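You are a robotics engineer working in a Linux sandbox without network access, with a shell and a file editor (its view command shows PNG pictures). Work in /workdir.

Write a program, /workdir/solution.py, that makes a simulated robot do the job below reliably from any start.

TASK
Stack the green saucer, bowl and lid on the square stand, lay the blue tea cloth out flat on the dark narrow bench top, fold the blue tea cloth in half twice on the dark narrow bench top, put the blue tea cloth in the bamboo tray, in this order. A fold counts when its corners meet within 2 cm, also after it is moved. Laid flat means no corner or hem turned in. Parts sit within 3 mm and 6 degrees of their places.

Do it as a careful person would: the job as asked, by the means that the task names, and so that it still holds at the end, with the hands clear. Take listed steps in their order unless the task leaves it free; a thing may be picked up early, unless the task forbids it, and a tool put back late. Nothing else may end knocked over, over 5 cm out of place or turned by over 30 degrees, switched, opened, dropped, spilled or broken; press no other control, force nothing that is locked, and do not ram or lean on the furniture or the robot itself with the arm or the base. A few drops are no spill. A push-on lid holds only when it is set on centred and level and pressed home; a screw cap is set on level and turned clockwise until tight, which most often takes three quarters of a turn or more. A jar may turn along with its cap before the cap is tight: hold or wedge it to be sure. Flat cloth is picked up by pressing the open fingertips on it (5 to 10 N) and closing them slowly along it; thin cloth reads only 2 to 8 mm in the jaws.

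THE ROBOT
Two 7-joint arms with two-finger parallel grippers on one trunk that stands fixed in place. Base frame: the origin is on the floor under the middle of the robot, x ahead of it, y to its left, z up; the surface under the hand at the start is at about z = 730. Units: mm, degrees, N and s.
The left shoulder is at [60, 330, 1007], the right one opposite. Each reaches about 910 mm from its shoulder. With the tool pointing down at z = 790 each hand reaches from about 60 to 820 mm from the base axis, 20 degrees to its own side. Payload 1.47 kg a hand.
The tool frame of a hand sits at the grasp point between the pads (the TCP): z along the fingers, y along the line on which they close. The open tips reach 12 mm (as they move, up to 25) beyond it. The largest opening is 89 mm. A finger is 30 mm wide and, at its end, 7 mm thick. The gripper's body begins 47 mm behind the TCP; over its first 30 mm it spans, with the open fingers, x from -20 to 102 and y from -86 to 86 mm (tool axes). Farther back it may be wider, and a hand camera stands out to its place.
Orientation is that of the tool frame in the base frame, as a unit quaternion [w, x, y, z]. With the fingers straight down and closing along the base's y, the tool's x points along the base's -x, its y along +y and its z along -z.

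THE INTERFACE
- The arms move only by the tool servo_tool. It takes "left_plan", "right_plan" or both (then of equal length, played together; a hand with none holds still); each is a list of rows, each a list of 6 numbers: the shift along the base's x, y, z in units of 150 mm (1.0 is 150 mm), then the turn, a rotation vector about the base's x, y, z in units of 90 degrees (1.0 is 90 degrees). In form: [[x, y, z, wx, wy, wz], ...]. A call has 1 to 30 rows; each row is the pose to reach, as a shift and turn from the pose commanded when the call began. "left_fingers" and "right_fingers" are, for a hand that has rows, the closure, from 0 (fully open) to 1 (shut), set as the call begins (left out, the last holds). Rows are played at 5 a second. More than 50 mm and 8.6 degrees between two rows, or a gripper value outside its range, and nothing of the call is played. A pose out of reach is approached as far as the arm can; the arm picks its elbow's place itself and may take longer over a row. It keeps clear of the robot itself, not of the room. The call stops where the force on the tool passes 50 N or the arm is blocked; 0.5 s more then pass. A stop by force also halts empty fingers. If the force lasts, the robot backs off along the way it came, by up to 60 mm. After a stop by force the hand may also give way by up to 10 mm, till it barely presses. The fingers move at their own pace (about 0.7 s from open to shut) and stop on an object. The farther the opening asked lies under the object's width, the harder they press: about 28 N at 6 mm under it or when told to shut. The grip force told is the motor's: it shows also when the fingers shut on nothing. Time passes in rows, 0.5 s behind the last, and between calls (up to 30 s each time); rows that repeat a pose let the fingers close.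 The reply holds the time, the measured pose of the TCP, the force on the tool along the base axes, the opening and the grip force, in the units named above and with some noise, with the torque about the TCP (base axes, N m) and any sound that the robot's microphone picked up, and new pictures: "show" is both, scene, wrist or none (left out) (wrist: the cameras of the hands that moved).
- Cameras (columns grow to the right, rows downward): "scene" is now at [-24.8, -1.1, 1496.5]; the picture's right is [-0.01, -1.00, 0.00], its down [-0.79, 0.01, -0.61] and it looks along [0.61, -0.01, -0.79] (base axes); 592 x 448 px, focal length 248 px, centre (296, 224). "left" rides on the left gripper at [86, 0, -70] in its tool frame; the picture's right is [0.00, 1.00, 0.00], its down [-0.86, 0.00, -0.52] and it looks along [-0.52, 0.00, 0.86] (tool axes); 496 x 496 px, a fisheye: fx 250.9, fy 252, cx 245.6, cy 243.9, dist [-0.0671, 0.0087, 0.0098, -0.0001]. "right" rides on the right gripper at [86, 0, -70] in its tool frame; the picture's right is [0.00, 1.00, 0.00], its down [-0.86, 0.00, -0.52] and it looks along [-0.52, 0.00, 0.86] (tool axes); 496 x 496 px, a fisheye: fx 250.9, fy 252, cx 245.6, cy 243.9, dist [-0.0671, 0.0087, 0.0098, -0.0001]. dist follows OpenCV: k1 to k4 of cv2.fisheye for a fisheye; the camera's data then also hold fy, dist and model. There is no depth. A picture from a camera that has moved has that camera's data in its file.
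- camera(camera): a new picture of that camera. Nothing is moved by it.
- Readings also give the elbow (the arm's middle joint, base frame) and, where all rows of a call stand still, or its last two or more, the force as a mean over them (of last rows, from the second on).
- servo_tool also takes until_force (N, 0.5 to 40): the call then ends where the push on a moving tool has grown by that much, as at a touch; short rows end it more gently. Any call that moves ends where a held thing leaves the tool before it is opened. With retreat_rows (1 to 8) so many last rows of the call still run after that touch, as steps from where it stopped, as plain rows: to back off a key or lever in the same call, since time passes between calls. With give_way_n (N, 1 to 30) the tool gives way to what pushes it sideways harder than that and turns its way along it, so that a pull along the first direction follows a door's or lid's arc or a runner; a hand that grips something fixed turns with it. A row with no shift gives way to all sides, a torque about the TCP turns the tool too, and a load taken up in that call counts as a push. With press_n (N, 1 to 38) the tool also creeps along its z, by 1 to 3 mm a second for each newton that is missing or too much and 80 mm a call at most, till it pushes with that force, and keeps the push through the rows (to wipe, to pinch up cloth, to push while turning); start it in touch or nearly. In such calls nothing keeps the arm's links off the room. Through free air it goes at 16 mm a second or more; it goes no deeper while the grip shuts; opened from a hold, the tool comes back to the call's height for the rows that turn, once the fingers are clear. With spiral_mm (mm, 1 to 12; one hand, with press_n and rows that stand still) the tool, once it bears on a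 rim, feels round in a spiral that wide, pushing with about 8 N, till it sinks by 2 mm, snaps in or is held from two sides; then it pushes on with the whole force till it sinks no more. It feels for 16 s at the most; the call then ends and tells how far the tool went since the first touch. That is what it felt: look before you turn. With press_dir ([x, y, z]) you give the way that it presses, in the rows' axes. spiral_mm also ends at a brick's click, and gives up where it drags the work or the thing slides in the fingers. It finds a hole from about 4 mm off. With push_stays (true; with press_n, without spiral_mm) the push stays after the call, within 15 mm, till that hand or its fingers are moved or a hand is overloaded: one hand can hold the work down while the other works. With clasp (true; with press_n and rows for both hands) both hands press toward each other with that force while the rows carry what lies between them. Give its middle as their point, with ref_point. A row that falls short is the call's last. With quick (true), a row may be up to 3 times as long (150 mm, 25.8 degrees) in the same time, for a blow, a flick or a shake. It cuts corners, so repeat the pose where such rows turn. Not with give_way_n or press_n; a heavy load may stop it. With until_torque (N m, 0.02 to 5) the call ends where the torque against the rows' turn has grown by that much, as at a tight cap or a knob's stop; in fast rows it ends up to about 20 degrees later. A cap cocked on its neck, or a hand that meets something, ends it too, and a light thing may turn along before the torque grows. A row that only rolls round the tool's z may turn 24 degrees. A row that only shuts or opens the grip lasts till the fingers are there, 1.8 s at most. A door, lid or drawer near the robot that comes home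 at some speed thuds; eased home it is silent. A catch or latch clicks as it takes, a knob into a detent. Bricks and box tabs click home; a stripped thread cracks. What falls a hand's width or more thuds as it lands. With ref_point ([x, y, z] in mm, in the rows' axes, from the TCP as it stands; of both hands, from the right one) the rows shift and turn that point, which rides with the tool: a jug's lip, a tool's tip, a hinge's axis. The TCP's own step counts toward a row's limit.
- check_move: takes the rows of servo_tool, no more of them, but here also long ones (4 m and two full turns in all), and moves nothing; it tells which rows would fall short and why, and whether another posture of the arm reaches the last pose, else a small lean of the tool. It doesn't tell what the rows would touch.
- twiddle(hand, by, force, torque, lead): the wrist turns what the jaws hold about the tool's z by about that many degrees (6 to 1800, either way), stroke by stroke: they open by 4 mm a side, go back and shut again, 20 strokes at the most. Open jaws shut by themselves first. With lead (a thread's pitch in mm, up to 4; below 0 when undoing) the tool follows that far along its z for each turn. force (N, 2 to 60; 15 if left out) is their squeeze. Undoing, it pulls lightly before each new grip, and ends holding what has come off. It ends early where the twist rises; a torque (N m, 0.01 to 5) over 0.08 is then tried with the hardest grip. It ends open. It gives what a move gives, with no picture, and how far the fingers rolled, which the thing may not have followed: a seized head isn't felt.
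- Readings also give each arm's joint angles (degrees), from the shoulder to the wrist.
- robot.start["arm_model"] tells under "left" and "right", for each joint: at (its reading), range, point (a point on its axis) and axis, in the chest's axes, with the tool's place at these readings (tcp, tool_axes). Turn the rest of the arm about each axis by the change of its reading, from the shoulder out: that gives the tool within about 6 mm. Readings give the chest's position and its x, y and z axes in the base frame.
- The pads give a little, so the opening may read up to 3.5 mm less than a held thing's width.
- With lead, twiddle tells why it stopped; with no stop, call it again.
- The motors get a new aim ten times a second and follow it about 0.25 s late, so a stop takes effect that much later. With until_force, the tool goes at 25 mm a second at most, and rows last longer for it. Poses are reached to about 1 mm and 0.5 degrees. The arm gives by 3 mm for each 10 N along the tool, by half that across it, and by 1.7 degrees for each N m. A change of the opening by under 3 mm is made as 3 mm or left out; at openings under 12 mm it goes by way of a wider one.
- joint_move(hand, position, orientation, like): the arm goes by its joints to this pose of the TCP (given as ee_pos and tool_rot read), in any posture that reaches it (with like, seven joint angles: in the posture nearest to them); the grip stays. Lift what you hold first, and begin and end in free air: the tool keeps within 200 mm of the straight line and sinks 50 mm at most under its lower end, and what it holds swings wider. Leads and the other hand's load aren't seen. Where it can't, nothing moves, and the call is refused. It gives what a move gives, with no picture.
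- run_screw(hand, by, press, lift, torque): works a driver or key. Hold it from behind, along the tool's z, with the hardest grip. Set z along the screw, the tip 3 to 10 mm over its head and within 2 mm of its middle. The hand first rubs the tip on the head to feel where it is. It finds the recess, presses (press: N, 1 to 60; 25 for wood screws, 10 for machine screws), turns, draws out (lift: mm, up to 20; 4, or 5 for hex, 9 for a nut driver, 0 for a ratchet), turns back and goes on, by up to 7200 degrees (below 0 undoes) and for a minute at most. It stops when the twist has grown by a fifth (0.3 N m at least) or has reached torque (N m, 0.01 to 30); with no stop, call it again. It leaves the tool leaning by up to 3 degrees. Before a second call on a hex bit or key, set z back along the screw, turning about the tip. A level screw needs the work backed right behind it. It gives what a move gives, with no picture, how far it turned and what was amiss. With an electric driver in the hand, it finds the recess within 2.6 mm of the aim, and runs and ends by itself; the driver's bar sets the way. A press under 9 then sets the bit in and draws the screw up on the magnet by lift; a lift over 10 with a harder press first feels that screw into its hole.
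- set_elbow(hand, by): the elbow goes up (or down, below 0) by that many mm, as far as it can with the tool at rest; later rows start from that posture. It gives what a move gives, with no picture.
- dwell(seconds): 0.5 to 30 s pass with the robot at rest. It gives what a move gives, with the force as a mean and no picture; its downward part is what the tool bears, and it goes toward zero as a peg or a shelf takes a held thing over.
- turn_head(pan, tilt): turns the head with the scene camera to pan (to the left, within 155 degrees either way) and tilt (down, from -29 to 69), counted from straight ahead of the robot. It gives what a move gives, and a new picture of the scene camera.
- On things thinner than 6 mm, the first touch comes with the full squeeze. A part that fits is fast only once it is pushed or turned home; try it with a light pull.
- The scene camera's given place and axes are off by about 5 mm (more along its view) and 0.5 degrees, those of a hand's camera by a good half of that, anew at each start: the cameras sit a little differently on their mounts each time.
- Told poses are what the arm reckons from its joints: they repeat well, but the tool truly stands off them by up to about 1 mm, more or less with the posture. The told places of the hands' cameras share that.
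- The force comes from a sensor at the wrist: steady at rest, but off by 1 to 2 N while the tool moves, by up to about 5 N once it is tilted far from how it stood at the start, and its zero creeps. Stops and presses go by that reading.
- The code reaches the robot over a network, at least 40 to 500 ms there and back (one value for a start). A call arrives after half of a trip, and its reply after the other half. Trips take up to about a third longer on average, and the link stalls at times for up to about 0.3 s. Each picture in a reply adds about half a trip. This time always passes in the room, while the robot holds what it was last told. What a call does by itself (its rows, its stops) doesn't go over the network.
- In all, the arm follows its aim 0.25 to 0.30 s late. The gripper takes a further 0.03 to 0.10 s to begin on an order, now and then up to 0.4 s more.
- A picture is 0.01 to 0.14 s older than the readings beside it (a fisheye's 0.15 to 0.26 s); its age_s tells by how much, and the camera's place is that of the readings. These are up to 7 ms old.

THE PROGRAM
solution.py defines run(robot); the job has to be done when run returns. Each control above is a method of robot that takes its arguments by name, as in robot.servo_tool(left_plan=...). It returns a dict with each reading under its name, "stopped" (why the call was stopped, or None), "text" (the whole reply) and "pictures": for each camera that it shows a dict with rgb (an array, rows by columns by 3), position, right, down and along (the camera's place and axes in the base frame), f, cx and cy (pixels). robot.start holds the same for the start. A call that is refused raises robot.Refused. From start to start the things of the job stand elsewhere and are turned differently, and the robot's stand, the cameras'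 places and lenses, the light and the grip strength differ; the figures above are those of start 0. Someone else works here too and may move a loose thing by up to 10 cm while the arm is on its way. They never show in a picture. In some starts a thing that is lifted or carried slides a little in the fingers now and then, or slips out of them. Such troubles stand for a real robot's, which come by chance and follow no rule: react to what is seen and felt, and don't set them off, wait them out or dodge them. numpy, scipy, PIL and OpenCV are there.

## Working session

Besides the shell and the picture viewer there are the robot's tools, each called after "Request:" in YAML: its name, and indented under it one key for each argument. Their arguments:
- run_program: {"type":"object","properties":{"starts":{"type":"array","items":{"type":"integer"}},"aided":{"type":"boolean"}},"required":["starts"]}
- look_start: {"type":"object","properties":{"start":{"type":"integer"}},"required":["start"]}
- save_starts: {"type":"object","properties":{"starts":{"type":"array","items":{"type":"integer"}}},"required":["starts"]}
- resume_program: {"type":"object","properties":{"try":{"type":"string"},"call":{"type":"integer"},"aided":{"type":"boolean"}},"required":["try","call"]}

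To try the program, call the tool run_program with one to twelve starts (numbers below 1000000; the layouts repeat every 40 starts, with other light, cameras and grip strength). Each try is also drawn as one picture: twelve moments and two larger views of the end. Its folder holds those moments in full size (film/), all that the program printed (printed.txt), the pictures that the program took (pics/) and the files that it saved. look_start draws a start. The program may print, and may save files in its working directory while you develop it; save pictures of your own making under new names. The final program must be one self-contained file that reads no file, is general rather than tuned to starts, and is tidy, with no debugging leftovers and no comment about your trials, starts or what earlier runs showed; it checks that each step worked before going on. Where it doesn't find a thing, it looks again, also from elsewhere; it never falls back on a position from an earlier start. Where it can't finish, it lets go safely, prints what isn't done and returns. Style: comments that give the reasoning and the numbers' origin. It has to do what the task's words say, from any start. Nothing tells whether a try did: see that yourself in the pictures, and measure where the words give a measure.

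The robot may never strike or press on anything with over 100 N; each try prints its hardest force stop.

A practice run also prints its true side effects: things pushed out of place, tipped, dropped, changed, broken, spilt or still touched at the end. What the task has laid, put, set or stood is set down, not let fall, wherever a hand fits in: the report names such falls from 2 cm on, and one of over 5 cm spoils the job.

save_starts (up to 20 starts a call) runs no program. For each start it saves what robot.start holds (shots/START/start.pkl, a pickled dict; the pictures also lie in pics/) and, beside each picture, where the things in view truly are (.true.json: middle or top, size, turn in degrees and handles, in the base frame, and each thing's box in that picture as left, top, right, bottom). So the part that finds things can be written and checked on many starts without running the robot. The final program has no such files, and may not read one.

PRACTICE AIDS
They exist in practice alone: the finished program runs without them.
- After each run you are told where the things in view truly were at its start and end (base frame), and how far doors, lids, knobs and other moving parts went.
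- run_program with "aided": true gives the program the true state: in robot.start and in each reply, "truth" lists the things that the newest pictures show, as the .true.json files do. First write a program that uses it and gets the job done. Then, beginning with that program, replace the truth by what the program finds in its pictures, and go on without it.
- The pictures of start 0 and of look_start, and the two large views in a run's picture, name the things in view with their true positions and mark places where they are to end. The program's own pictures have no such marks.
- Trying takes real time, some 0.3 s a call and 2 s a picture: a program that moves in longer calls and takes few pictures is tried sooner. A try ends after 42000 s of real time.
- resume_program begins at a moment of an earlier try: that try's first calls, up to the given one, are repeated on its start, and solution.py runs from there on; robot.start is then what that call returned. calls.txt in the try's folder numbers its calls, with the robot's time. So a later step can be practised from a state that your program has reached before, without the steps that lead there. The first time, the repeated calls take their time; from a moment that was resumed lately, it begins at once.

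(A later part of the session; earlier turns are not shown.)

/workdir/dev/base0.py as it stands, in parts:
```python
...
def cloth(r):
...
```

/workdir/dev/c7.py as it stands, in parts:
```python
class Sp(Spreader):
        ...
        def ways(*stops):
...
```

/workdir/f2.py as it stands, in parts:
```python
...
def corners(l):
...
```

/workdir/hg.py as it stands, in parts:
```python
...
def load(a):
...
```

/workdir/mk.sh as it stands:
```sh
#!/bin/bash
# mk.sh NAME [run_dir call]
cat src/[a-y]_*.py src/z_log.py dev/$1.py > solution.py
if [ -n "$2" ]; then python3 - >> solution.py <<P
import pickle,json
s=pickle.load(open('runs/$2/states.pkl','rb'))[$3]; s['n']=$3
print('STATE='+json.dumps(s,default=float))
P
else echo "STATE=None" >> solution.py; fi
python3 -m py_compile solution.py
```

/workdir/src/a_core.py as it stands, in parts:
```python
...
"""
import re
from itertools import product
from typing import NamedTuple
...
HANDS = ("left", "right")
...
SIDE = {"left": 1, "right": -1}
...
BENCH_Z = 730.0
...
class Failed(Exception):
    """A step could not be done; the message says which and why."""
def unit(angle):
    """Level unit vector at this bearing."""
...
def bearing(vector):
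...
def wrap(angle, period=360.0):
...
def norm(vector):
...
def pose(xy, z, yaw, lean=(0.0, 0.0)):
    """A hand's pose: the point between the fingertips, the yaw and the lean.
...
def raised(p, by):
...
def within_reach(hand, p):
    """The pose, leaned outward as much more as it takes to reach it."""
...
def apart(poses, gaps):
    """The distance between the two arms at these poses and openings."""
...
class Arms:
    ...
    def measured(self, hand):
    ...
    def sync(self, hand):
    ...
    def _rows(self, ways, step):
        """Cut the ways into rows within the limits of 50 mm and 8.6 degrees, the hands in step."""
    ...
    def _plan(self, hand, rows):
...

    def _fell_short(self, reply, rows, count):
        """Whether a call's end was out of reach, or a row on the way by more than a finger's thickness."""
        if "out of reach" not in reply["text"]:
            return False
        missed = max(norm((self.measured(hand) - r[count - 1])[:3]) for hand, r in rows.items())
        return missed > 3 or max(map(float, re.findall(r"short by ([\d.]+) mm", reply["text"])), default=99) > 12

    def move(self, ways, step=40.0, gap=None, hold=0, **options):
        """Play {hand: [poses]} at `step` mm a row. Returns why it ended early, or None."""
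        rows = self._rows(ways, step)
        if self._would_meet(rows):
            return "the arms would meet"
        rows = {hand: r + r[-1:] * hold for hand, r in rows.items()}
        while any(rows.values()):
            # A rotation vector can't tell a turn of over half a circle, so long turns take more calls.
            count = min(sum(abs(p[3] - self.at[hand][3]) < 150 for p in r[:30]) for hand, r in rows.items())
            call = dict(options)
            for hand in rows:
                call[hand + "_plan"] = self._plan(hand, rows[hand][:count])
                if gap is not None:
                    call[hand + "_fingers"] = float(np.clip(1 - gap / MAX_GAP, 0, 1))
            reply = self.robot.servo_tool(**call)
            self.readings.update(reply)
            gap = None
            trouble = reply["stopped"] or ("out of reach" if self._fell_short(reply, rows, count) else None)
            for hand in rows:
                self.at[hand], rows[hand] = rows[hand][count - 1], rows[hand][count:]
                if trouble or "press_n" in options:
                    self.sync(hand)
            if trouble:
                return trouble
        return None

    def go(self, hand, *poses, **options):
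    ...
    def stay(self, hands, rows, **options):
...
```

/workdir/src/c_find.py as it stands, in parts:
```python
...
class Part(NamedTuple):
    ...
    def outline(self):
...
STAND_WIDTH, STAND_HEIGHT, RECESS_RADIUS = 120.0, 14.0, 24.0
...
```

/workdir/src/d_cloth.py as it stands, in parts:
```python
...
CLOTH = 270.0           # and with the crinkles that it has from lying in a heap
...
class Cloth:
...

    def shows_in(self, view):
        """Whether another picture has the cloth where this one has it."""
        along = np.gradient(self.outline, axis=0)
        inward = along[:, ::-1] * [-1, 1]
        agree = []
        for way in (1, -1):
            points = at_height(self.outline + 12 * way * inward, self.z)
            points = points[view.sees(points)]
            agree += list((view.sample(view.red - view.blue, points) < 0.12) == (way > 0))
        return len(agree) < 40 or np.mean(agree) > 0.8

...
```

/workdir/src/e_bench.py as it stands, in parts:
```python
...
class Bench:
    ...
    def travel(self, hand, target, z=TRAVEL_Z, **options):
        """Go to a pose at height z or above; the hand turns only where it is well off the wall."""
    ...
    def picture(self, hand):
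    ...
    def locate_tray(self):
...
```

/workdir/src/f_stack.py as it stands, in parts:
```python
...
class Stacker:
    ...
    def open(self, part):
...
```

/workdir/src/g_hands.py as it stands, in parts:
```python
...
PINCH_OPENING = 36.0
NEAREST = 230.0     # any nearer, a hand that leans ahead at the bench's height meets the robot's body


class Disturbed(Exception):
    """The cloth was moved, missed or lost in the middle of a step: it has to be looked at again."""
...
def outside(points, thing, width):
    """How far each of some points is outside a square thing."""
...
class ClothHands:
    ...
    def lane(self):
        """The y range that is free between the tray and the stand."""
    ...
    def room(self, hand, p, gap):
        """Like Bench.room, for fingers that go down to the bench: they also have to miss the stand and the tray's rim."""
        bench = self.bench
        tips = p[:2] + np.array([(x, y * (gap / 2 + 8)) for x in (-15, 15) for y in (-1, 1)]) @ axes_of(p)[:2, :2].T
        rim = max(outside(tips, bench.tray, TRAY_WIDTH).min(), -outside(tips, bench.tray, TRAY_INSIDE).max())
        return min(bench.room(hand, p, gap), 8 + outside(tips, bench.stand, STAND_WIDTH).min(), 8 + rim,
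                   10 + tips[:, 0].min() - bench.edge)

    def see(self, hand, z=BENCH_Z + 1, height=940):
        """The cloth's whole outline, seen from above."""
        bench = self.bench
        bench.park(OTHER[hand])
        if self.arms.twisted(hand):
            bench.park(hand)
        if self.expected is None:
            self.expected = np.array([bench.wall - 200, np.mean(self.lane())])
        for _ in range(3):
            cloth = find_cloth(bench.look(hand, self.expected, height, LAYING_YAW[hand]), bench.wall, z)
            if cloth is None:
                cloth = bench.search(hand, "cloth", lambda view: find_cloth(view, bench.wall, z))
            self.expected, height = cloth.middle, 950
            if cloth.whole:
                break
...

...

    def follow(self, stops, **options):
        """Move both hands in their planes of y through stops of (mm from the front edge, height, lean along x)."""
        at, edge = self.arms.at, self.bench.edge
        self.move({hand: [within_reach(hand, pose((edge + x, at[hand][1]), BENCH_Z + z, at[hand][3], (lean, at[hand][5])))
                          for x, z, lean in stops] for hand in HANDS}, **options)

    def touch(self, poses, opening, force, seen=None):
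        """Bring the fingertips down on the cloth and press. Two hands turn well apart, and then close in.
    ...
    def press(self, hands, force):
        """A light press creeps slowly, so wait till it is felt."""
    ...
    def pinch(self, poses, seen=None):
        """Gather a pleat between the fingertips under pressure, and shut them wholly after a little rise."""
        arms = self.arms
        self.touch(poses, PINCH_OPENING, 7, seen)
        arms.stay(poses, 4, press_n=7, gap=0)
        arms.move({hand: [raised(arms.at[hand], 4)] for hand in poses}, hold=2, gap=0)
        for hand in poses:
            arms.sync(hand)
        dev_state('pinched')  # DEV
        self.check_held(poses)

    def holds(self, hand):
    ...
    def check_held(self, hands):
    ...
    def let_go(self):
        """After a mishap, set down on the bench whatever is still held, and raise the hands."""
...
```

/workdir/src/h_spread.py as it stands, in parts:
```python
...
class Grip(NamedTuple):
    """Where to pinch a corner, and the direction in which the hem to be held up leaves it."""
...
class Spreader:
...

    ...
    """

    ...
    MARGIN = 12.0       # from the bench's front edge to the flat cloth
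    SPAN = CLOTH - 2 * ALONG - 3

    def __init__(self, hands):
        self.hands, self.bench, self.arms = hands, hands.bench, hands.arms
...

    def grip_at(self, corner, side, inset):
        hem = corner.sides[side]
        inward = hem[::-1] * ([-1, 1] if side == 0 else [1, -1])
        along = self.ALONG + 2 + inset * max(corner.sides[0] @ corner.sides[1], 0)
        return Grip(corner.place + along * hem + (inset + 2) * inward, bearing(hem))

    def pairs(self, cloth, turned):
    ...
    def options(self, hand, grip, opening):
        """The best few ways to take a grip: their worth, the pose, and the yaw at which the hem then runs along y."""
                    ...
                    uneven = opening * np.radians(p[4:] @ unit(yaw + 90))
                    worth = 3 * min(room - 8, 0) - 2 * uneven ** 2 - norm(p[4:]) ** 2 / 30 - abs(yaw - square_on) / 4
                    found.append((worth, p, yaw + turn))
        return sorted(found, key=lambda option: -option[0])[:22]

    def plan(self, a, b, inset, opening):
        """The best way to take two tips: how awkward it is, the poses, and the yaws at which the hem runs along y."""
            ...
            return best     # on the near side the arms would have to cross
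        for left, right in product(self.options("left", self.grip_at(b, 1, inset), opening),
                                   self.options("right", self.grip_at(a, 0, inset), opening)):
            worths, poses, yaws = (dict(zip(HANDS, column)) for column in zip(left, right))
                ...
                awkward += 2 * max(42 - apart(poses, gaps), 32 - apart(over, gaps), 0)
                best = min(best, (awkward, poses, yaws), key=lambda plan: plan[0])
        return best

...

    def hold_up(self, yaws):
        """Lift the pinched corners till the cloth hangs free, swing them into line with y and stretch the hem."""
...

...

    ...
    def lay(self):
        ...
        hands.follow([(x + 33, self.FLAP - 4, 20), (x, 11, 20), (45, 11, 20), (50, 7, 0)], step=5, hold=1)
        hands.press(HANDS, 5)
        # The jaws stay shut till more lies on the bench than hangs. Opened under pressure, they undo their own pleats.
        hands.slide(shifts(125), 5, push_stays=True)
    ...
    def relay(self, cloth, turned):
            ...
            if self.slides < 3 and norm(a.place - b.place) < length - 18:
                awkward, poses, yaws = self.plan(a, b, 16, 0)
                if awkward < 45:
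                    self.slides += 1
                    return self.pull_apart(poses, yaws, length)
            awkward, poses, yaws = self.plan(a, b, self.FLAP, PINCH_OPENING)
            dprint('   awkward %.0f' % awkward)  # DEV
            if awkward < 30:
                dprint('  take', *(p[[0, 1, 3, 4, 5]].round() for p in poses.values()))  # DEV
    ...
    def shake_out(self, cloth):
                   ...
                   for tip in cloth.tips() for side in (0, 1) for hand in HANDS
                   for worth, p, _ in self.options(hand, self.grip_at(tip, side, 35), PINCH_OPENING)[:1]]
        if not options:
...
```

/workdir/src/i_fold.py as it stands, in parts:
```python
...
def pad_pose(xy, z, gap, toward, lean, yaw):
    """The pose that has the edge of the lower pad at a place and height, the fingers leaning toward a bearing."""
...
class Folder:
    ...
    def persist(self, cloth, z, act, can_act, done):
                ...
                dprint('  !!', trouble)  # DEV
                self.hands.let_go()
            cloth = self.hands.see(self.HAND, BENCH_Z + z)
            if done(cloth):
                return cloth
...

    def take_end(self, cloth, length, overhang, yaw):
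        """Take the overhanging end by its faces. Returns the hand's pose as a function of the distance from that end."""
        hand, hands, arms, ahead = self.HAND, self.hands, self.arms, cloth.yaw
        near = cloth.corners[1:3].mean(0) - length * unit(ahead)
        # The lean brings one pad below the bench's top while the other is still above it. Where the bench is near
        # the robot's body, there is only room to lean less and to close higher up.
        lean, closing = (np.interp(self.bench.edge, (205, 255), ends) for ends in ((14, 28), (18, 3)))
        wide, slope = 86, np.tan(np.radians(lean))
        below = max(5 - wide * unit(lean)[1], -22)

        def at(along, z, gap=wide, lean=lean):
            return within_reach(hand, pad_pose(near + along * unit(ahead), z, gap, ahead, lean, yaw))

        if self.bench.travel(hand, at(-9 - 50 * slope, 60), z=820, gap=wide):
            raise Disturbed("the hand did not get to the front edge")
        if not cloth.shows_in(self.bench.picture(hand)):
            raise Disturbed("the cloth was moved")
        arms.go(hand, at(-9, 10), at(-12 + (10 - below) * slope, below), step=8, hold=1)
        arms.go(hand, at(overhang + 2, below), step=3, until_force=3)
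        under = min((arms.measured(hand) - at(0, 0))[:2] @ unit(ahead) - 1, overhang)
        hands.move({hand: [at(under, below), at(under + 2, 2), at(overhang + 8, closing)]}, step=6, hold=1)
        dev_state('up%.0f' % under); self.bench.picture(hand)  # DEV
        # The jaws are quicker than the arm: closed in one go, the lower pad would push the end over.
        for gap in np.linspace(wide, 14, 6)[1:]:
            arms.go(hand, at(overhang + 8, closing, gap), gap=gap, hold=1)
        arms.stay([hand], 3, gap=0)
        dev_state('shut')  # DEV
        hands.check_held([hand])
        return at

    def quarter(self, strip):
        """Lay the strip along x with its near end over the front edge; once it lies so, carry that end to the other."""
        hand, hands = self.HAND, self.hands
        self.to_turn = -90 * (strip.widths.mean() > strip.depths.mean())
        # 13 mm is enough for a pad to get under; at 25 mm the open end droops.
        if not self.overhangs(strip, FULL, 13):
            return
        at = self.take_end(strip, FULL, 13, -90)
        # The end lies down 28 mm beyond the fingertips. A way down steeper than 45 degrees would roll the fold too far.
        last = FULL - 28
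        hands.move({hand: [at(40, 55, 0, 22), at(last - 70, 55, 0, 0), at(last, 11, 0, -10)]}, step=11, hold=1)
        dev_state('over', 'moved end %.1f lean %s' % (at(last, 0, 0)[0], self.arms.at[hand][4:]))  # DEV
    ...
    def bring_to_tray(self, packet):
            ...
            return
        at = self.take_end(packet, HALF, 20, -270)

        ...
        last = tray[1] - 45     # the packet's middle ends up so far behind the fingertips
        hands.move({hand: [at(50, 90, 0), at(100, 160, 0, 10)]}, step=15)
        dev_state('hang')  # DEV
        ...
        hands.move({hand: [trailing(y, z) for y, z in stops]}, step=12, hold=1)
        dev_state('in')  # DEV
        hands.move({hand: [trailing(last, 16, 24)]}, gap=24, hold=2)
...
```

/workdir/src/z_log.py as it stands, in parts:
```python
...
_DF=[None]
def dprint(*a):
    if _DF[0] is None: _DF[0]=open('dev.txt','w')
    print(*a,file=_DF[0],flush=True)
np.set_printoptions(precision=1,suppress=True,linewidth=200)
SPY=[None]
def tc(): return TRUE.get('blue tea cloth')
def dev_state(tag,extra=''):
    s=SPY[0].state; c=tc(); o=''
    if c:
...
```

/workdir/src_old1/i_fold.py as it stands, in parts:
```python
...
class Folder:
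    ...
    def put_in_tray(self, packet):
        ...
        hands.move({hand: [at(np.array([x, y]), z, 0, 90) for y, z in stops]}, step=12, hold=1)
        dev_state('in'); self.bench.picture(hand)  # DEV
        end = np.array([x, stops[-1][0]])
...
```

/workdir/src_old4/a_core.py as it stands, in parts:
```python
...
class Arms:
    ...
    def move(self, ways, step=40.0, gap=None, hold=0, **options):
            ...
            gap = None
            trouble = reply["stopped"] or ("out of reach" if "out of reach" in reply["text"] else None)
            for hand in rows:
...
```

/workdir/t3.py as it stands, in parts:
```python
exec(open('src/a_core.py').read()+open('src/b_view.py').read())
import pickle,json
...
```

```bash
cd /workdir && rm -rf src_old5 && cp -r src src_old5 && python3 - <<'E'
import re
def sub(f,a,b,n=1):
    s=open('src/'+f).read(); assert s.count(a)>=1,(f,a); assert n!=1 or s.count(a)==1,(f,a,s.count(a)); open('src/'+f,'w').write(s.replace(a,b))
# A
sub('a_core.py','import re\n','')
s=open('src/a_core.py').read()
i,j=s.index('    def _fell_short'),s.index('    def move(self, ways')
s=s[:i]+'''    def reaches(self, ways):
        """Whether the robot finds these ways free of its own body, from the posture that the arms are in."""
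        return all(self.robot.check_move(**{hand + "_plan": self._plan(hand, rows[:30])})["text"] == "every row is in reach"
                   for hand, rows in self._rows(ways, 25).items())

'''+s[j:]
s=s.replace('("out of reach" if self._fell_short(reply, rows, count) else None)','("out of reach" if "out of reach" in reply["text"] else None)')
open('src/a_core.py','w').write(s)
# hands
sub('g_hands.py','NEAREST = 230.0     # any nearer, a hand that leans ahead at the bench\'s height meets the robot\'s body\n','')
sub('g_hands.py','8 + outside(tips, bench.stand, STAND_WIDTH).min(), 8 + rim,','3 + outside(tips, bench.stand, STAND_WIDTH).min(), 3 + rim,')
sub('g_hands.py','''    def follow(self, stops, **options):
        """Move both hands in their planes of y through stops of (mm from the front edge, height, lean along x)."""
        at, edge = self.arms.at, self.bench.edge
        self.move({hand: [within_reach(hand, pose((edge + x, at[hand][1]), BENCH_Z + z, at[hand][3], (lean, at[hand][5])))
                          for x, z, lean in stops] for hand in HANDS}, **options)
''','''    def ways(self, stops):
        """Poses of both hands in their planes of y, at stops of (mm from the front edge, height, lean along x)."""
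        at, edge = self.arms.at, self.bench.edge
        return {hand: [within_reach(hand, pose((edge + x, at[hand][1]), BENCH_Z + z, at[hand][3], (lean, at[hand][5])))
                       for x, z, lean in stops] for hand in HANDS}

    def follow(self, stops, **options):
        self.move(self.ways(stops), **options)
''')
sub('g_hands.py','''        """Gather a pleat between the fingertips under pressure, and shut them wholly after a little rise."""
        arms = self.arms
        self.touch(poses, PINCH_OPENING, 7, seen)
        arms.stay(poses, 4, press_n=7, gap=0)
        arms.move({hand: [raised(arms.at[hand], 4)] for hand in poses}, hold=2, gap=0)
        for hand in poses:
            arms.sync(hand)
        dev_state('pinched')  # DEV
        self.check_held(poses)
''','''        """Gather a pleat between the fingertips under pressure."""
        self.touch(poses, PINCH_OPENING, 7, seen)
        self.arms.stay(poses, 4, press_n=7, gap=0)
        self.tighten(poses, 4)

    def tighten(self, hands, rise):
        """Fingers that bear on the bench don't shut wholly, so rise a little and shut them again."""
        arms = self.arms
        arms.move({hand: [raised(arms.at[hand], rise)] for hand in hands}, hold=2, gap=0)
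        for hand in hands:
            arms.sync(hand)
        dev_state('pinched')  # DEV
        self.check_held(hands)
''')
# spread
sub('d_cloth.py','''    def shows_in(self, view):''','''    def inside(self, xy):
        """How far a point lies inside the outline."""
        return cv2.pointPolygonTest(self.outline.astype(np.float32), tuple(map(float, xy)), True)

    def shows_in(self, view):''')
sub('h_spread.py','''    def grip_at(self, corner, side, inset):
        hem = corner.sides[side]
        inward = hem[::-1] * ([-1, 1] if side == 0 else [1, -1])
        along = self.ALONG + 2 + inset * max(corner.sides[0] @ corner.sides[1], 0)
        return Grip(corner.place + along * hem + (inset + 2) * inward, bearing(hem))
''','''    def grip_at(self, cloth, corner, side, inset, opening):
        hem = corner.sides[side]
        inward = hem[::-1] * ([-1, 1] if side == 0 else [1, -1])
        along = self.ALONG + 2 + inset * max(corner.sides[0] @ corner.sides[1], 0)
        # Where a fold cuts the corner off, go on along the hem till both fingertips are on the cloth.
        places = corner.place + (along + np.arange(0, 45, 5))[:, None] * hem + (inset + 2) * inward
        return Grip(max(places, key=lambda place: min(4, *(cloth.inside(place + way * opening / 2 * inward) for way in (-1, 1)))),
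                    bearing(hem))
''')
sub('h_spread.py','''                    worth = 3 * min(room - 8, 0) - 2 * uneven ** 2 - norm(p[4:]) ** 2 / 30 - abs(yaw - square_on) / 4
''','''                    worth = (3 * min(room - 8, 0) + 10 * min(room - 4, 0) - 2 * uneven ** 2 - norm(p[4:]) ** 2 / 30
                             - abs(yaw - square_on) / 4)
''')
sub('h_spread.py','''    def plan(self, a, b, inset, opening):''','''    def plan(self, cloth, a, b, inset, opening):''')
sub('h_spread.py','''self.options("left", self.grip_at(b, 1, inset), opening),''','''self.options("left", self.grip_at(cloth, b, 1, inset, opening), opening),''')
sub('h_spread.py','''self.options("right", self.grip_at(a, 0, inset), opening)):''','''self.options("right", self.grip_at(cloth, a, 0, inset, opening), opening)):''')
sub('h_spread.py','''                best = min(best, (awkward, poses, yaws), key=lambda plan: plan[0])
''','''                if opening and awkward < min(best[0], self.AWKWARD):
                    awkward += 3 * max(28 - min(apart(stop, dict.fromkeys(HANDS, 0)) for stop in self.swing(poses, yaws)), 0)
                best = min(best, (awkward, poses, yaws), key=lambda plan: plan[0])
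''')
sub('h_spread.py','''    SPAN = CLOTH - 2 * ALONG - 3
''','''    SPAN = CLOTH - 2 * ALONG - 3
    AWKWARD = 30.0      # the most that a pair of pinches may be, as plan() counts it
''')
sub('h_spread.py','self.plan(a, b, 16, 0)','self.plan(cloth, a, b, 16, 0)')
sub('h_spread.py','if awkward < 45:','if awkward < 1.5 * self.AWKWARD:')
sub('h_spread.py','self.plan(a, b, self.FLAP, PINCH_OPENING)','self.plan(cloth, a, b, self.FLAP, PINCH_OPENING)')
sub('h_spread.py','if awkward < 30:','if awkward < self.AWKWARD:')
sub('h_spread.py','self.grip_at(tip, side, 35), PINCH_OPENING)[:1]]','self.grip_at(cloth, tip, side, 35, PINCH_OPENING), PINCH_OPENING)[:1]]')
s=open('src/h_spread.py').read()
i,j=s.index('    def hold_up('),s.index('        hands.press(HANDS, 5)\n        # The jaws stay')
s=s[:i]+'''    def swing(self, start, yaws):
        """Poses that lift two pinched corners till the cloth hangs free, swing them into line with y and stretch the hem."""
        across, middle = (start["left"] - start["right"])[:2], (start["left"] + start["right"])[:2] / 2
        span, above = min(norm(across), self.SPAN), (min(middle[0], self.bench.edge + 150), np.mean(self.hands.lane()))

        def line(share, span=span, leaning=1):
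            heading = bearing(across) + share * wrap(90 - bearing(across))
            centre = middle + share * (above - middle)
            # Swinging on the way up keeps the nearer hand from rising into the other's forearm.
            z = BENCH_Z + CLOTH - np.interp(share, (0, 0.3, 0.65, 1), (200, 100, 30, 0))
            return {hand: within_reach(hand, pose(
                centre + SIDE[hand] * span / 2 * unit(heading), z, p[3] + share * (yaws[hand] - p[3]),
                leaning * p[4:] @ unit(bearing(across)) * unit(heading))) for hand, p in start.items()}

        return [line(share) for share in np.linspace(0, 1, 7)] + [line(1, self.SPAN, 0)]

    def hold_up(self, yaws):
        *stops, taut = self.swing(dict(self.arms.at), yaws)
        self.hands.move({hand: [stop[hand] for stop in stops] for hand in HANDS}, step=25, hold=1)
        # Points that are nearer to each other than two corners come taut sooner.
        self.arms.move({hand: [taut[hand]] for hand in HANDS}, step=2.5, until_force=3)
        dev_state('taut')  # DEV
        self.hands.check_held(HANDS)

    def lay(self):
        """Lay the flap beyond the pinches on the front of the bench, and draw the rest up over the edge by it."""
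        hands, edge = self.hands, self.bench.edge

        def shifts(to):
            return {hand: (edge + to - self.arms.at[hand][0], 0) for hand in HANDS}

        hands.follow([(-15, CLOTH, 0)], step=25, hold=3)
        hands.follow([(-15, 110, 0)], step=20)
        # Leaning and backing off as the flap comes down lays it out ahead. Only near the edge does enough hang to
        # take up the slack. Where the robot's body is in the way, the hands lean less or stay farther in.
        for x, lean in ((3, 20), (3, 15), (18, 20), (3, 10), (18, 15), (18, 10), (3, 5), (18, 5), (30, 0)):
            stops = [(x + 37, self.FLAP + 12, lean), (x + 33, self.FLAP - 4, lean), (x, 11, lean)]
            if self.arms.reaches(hands.ways(stops + [(x - 5, 11, lean + 1)])):
                break
        dprint('   x %d lean %d' % (x, lean))  # DEV
        hands.follow(stops[:1], step=20)
        hands.follow(stops[1:] + [(45, 11, lean), (50, 7, 0)], step=5, hold=1)
'''+s[j:]
s=s.replace('''                self.hands.let_go()
        raise Failed("the cloth could not be laid flat")''','''                self.hands.let_go()
                self.bench.locate_tray()
        raise Failed("the cloth could not be laid flat")''')
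open('src/h_spread.py','w').write(s)
# fold
s=open('src/i_fold.py').read()
i,j=s.index('    def take_end('),s.index('    def quarter(')
s=s[:i]+'''    def take_end(self, cloth, length, overhang, yaw):
        """Take the overhanging end by its faces. Returns the hand's pose as a function of the way from that end; and its lean."""
        hand, hands, arms, ahead, wide = self.HAND, self.hands, self.arms, cloth.yaw, 86
        near = cloth.corners[1:3].mean(0) - length * unit(ahead)

        def at(along, z, lean, gap=0):
            return within_reach(hand, pad_pose(near + along * unit(ahead), z, gap, ahead, lean, yaw))

        if self.bench.travel(hand, at(-15, 60, 10, wide), z=820, gap=wide):
            raise Disturbed("the hand did not get to the front edge")
        # The lean brings one pad below the bench's top while the other is still above it. Where the bench is near
        # the robot's body, there is only room to lean less and to close higher up.
        for lean, closing in ((28, 3), (23, 8), (18, 13), (14, 18)):
            slope, below = np.tan(np.radians(lean)), max(5 - wide * unit(lean)[1], -22)
            stops = [(-9 - 50 * slope, 60), (-9, 10), (-12 + (10 - below) * slope, below)]
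            if arms.reaches({hand: [at(along - 5, z, lean + 1, wide) for along, z in stops] + [at(overhang, closing, lean + 1)]}):
                break
        over, *down = (at(along, z, lean, wide) for along, z in stops)
        hands.move({hand: [over]}, hold=1)
        if not cloth.shows_in(self.bench.picture(hand)):
            raise Disturbed("the cloth was moved")
        arms.go(hand, *down, step=8, hold=1)
        arms.go(hand, at(overhang + 2, below, lean, wide), step=3, until_force=3)
        under = min((arms.measured(hand) - at(0, 0, lean, wide))[:2] @ unit(ahead) - 1, overhang)
        hands.move({hand: [at(along, z, lean, wide) for along, z in ((under, below), (under + 2, 2), (overhang + 8, closing))]},
                   step=6, hold=1)
        dev_state('up%.0f' % under, 'lean %d' % lean); self.bench.picture(hand)  # DEV
        # The jaws are quicker than the arm: closed in one go, the lower pad would push the end over.
        for gap in np.linspace(wide, 14, 6)[1:]:
            arms.go(hand, at(overhang + 8, closing, lean, gap), gap=gap, hold=1)
        arms.stay([hand], 2, gap=0)
        dev_state('shut')  # DEV
        hands.tighten([hand], 10)
        return at, lean

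'''+s[j:]
s=s.replace('at = self.take_end(strip','at, lean = self.take_end(strip').replace('at = self.take_end(packet','at, lean = self.take_end(packet')
s=s.replace('The end lies down 28 mm','The end lies down 23 mm').replace('FULL - 28','FULL - 23')
s=s.replace('[at(40, 55, 0, 22), at(last - 70, 55, 0, 0), at(last, 11, 0, -10)]','[at(40, 55, 0.8 * lean), at(last - 70, 55, 0), at(last, 11, -10)]')
s=s.replace('[at(50, 90, 0), at(100, 160, 0, 10)]','[at(50, 90, lean), at(100, 160, 10)]')
s=s.replace("dev_state('in')  # DEV","dev_state('in'); self.bench.picture(hand)  # DEV")
open('src/i_fold.py','w').write(s)
# dev bounds
sub('z_log.py','''    print(*a,file=_DF[0],flush=True)
''','''    print(*a,file=_DF[0],flush=True)
    if a and str(a[0]).startswith('  !!'): _NB[0]+=1
_NB=[0]; _T0=_time.time(); LIMIT=[2300,4]
def dev_bound():
    if _time.time()-_T0>LIMIT[0] or _NB[0]>LIMIT[1]: raise Failed('dev bound')
''')
sub('g_hands.py','''        """The cloth's whole outline, seen from above."""
''','''        """The cloth's whole outline, seen from above."""
        dev_bound()  # DEV
''')
E
./mk.sh f1; python3 - <<'E'
import json,glob
o={}
for f in glob.glob('/workdir/shots/*/pics/*scene.true.json')+glob.glob('/workdir/shots/*/*scene.true.json'):
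    d=json.load(open(f)); T=d.get('things',d) if isinstance(d,dict) else d
    n=int(f.split('shots/')[1].split('/')[0])
    t={x['name']:x for x in T}
    if 'bamboo tray' in t: o[n%40]=(t['bamboo tray'].get('centre'),t['bamboo tray'].get('yaw',t['bamboo tray'].get('turn')))
for k in sorted(o): print(k,o[k],end='; ')
E
```

```text
0 ([600.0, -255.0, 739.0], -90.0); 1 ([400.0, -255.0, 739.0], -90.0); 2 ([600.0, -205.0, 739.0], -90.0); 3 ([400.0, -255.0, 739.0], -90.0); 4 ([500.0, -255.0, 739.0], -90.0); 5 ([500.0, -255.0, 739.0], -90.0); 6 ([600.0, -255.0, 739.0], -90.0); 7 ([500.0, -255.0, 739.0], -90.0); 8 ([500.0, -255.0, 739.0], -90.0); 9 ([600.0, -255.0, 739.0], -90.0); 10 ([500.0, -255.0, 739.0], -90.0); 11 ([600.0, -255.0, 739.0], -90.0); 12 ([600.0, -255.0, 739.0], -90.0); 13 ([600.0, -155.0, 739.0], -90.0); 14 ([400.0, -255.0, 739.0], -90.0); 15 ([600.0, -255.0, 739.0], -90.0); 16 ([500.0, -205.0, 739.0], -90.0); 17 ([500.0, -255.0, 739.0], -90.0); 18 ([600.0, -205.0, 739.0], -90.0); 19 ([550.0, -205.0, 739.0], -90.0); 20 ([550.0, -255.0, 739.0], -90.0); 21 ([500.0, -255.0, 739.0], -90.0); 22 ([500.0, -205.0, 739.0], -90.0); 23 ([500.0, -205.0, 739.0], -90.0); 24 ([500.0, -155.0, 739.0], -90.0); 25 ([550.0, -205.0, 739.0], -90.0); 26 ([500.0, -255.0, 739.0], -90.0); 27 ([700.0, -255.0, 739.0], -90.0); 28 ([500.0, -255.0, 739.0], -90.0); 29 ([600.0, -255.0, 739.0], -90.0); 30 ([600.0, -205.0, 739.0], -90.0); 31 ([600.0, -255.0, 739.0], -90.0); 32 ([650.0, -155.0, 739.0], -90.0); 33 ([600.0, -255.0, 739.0], -90.0); 34 ([500.0, -255.0, 739.0], -90.0); 35 ([450.0, -205.0, 739.0], -90.0); 36 ([500.0, -255.0, 739.0], -90.0); 37 ([550.0, -255.0, 739.0], -90.0); 38 ([600.0, -255.0, 739.0], -90.0); 39 ([600.0, -155.0, 739.0], -90.0); 
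```

```bash
cd /workdir && ./mk.sh full
```

```text
(no output)
```

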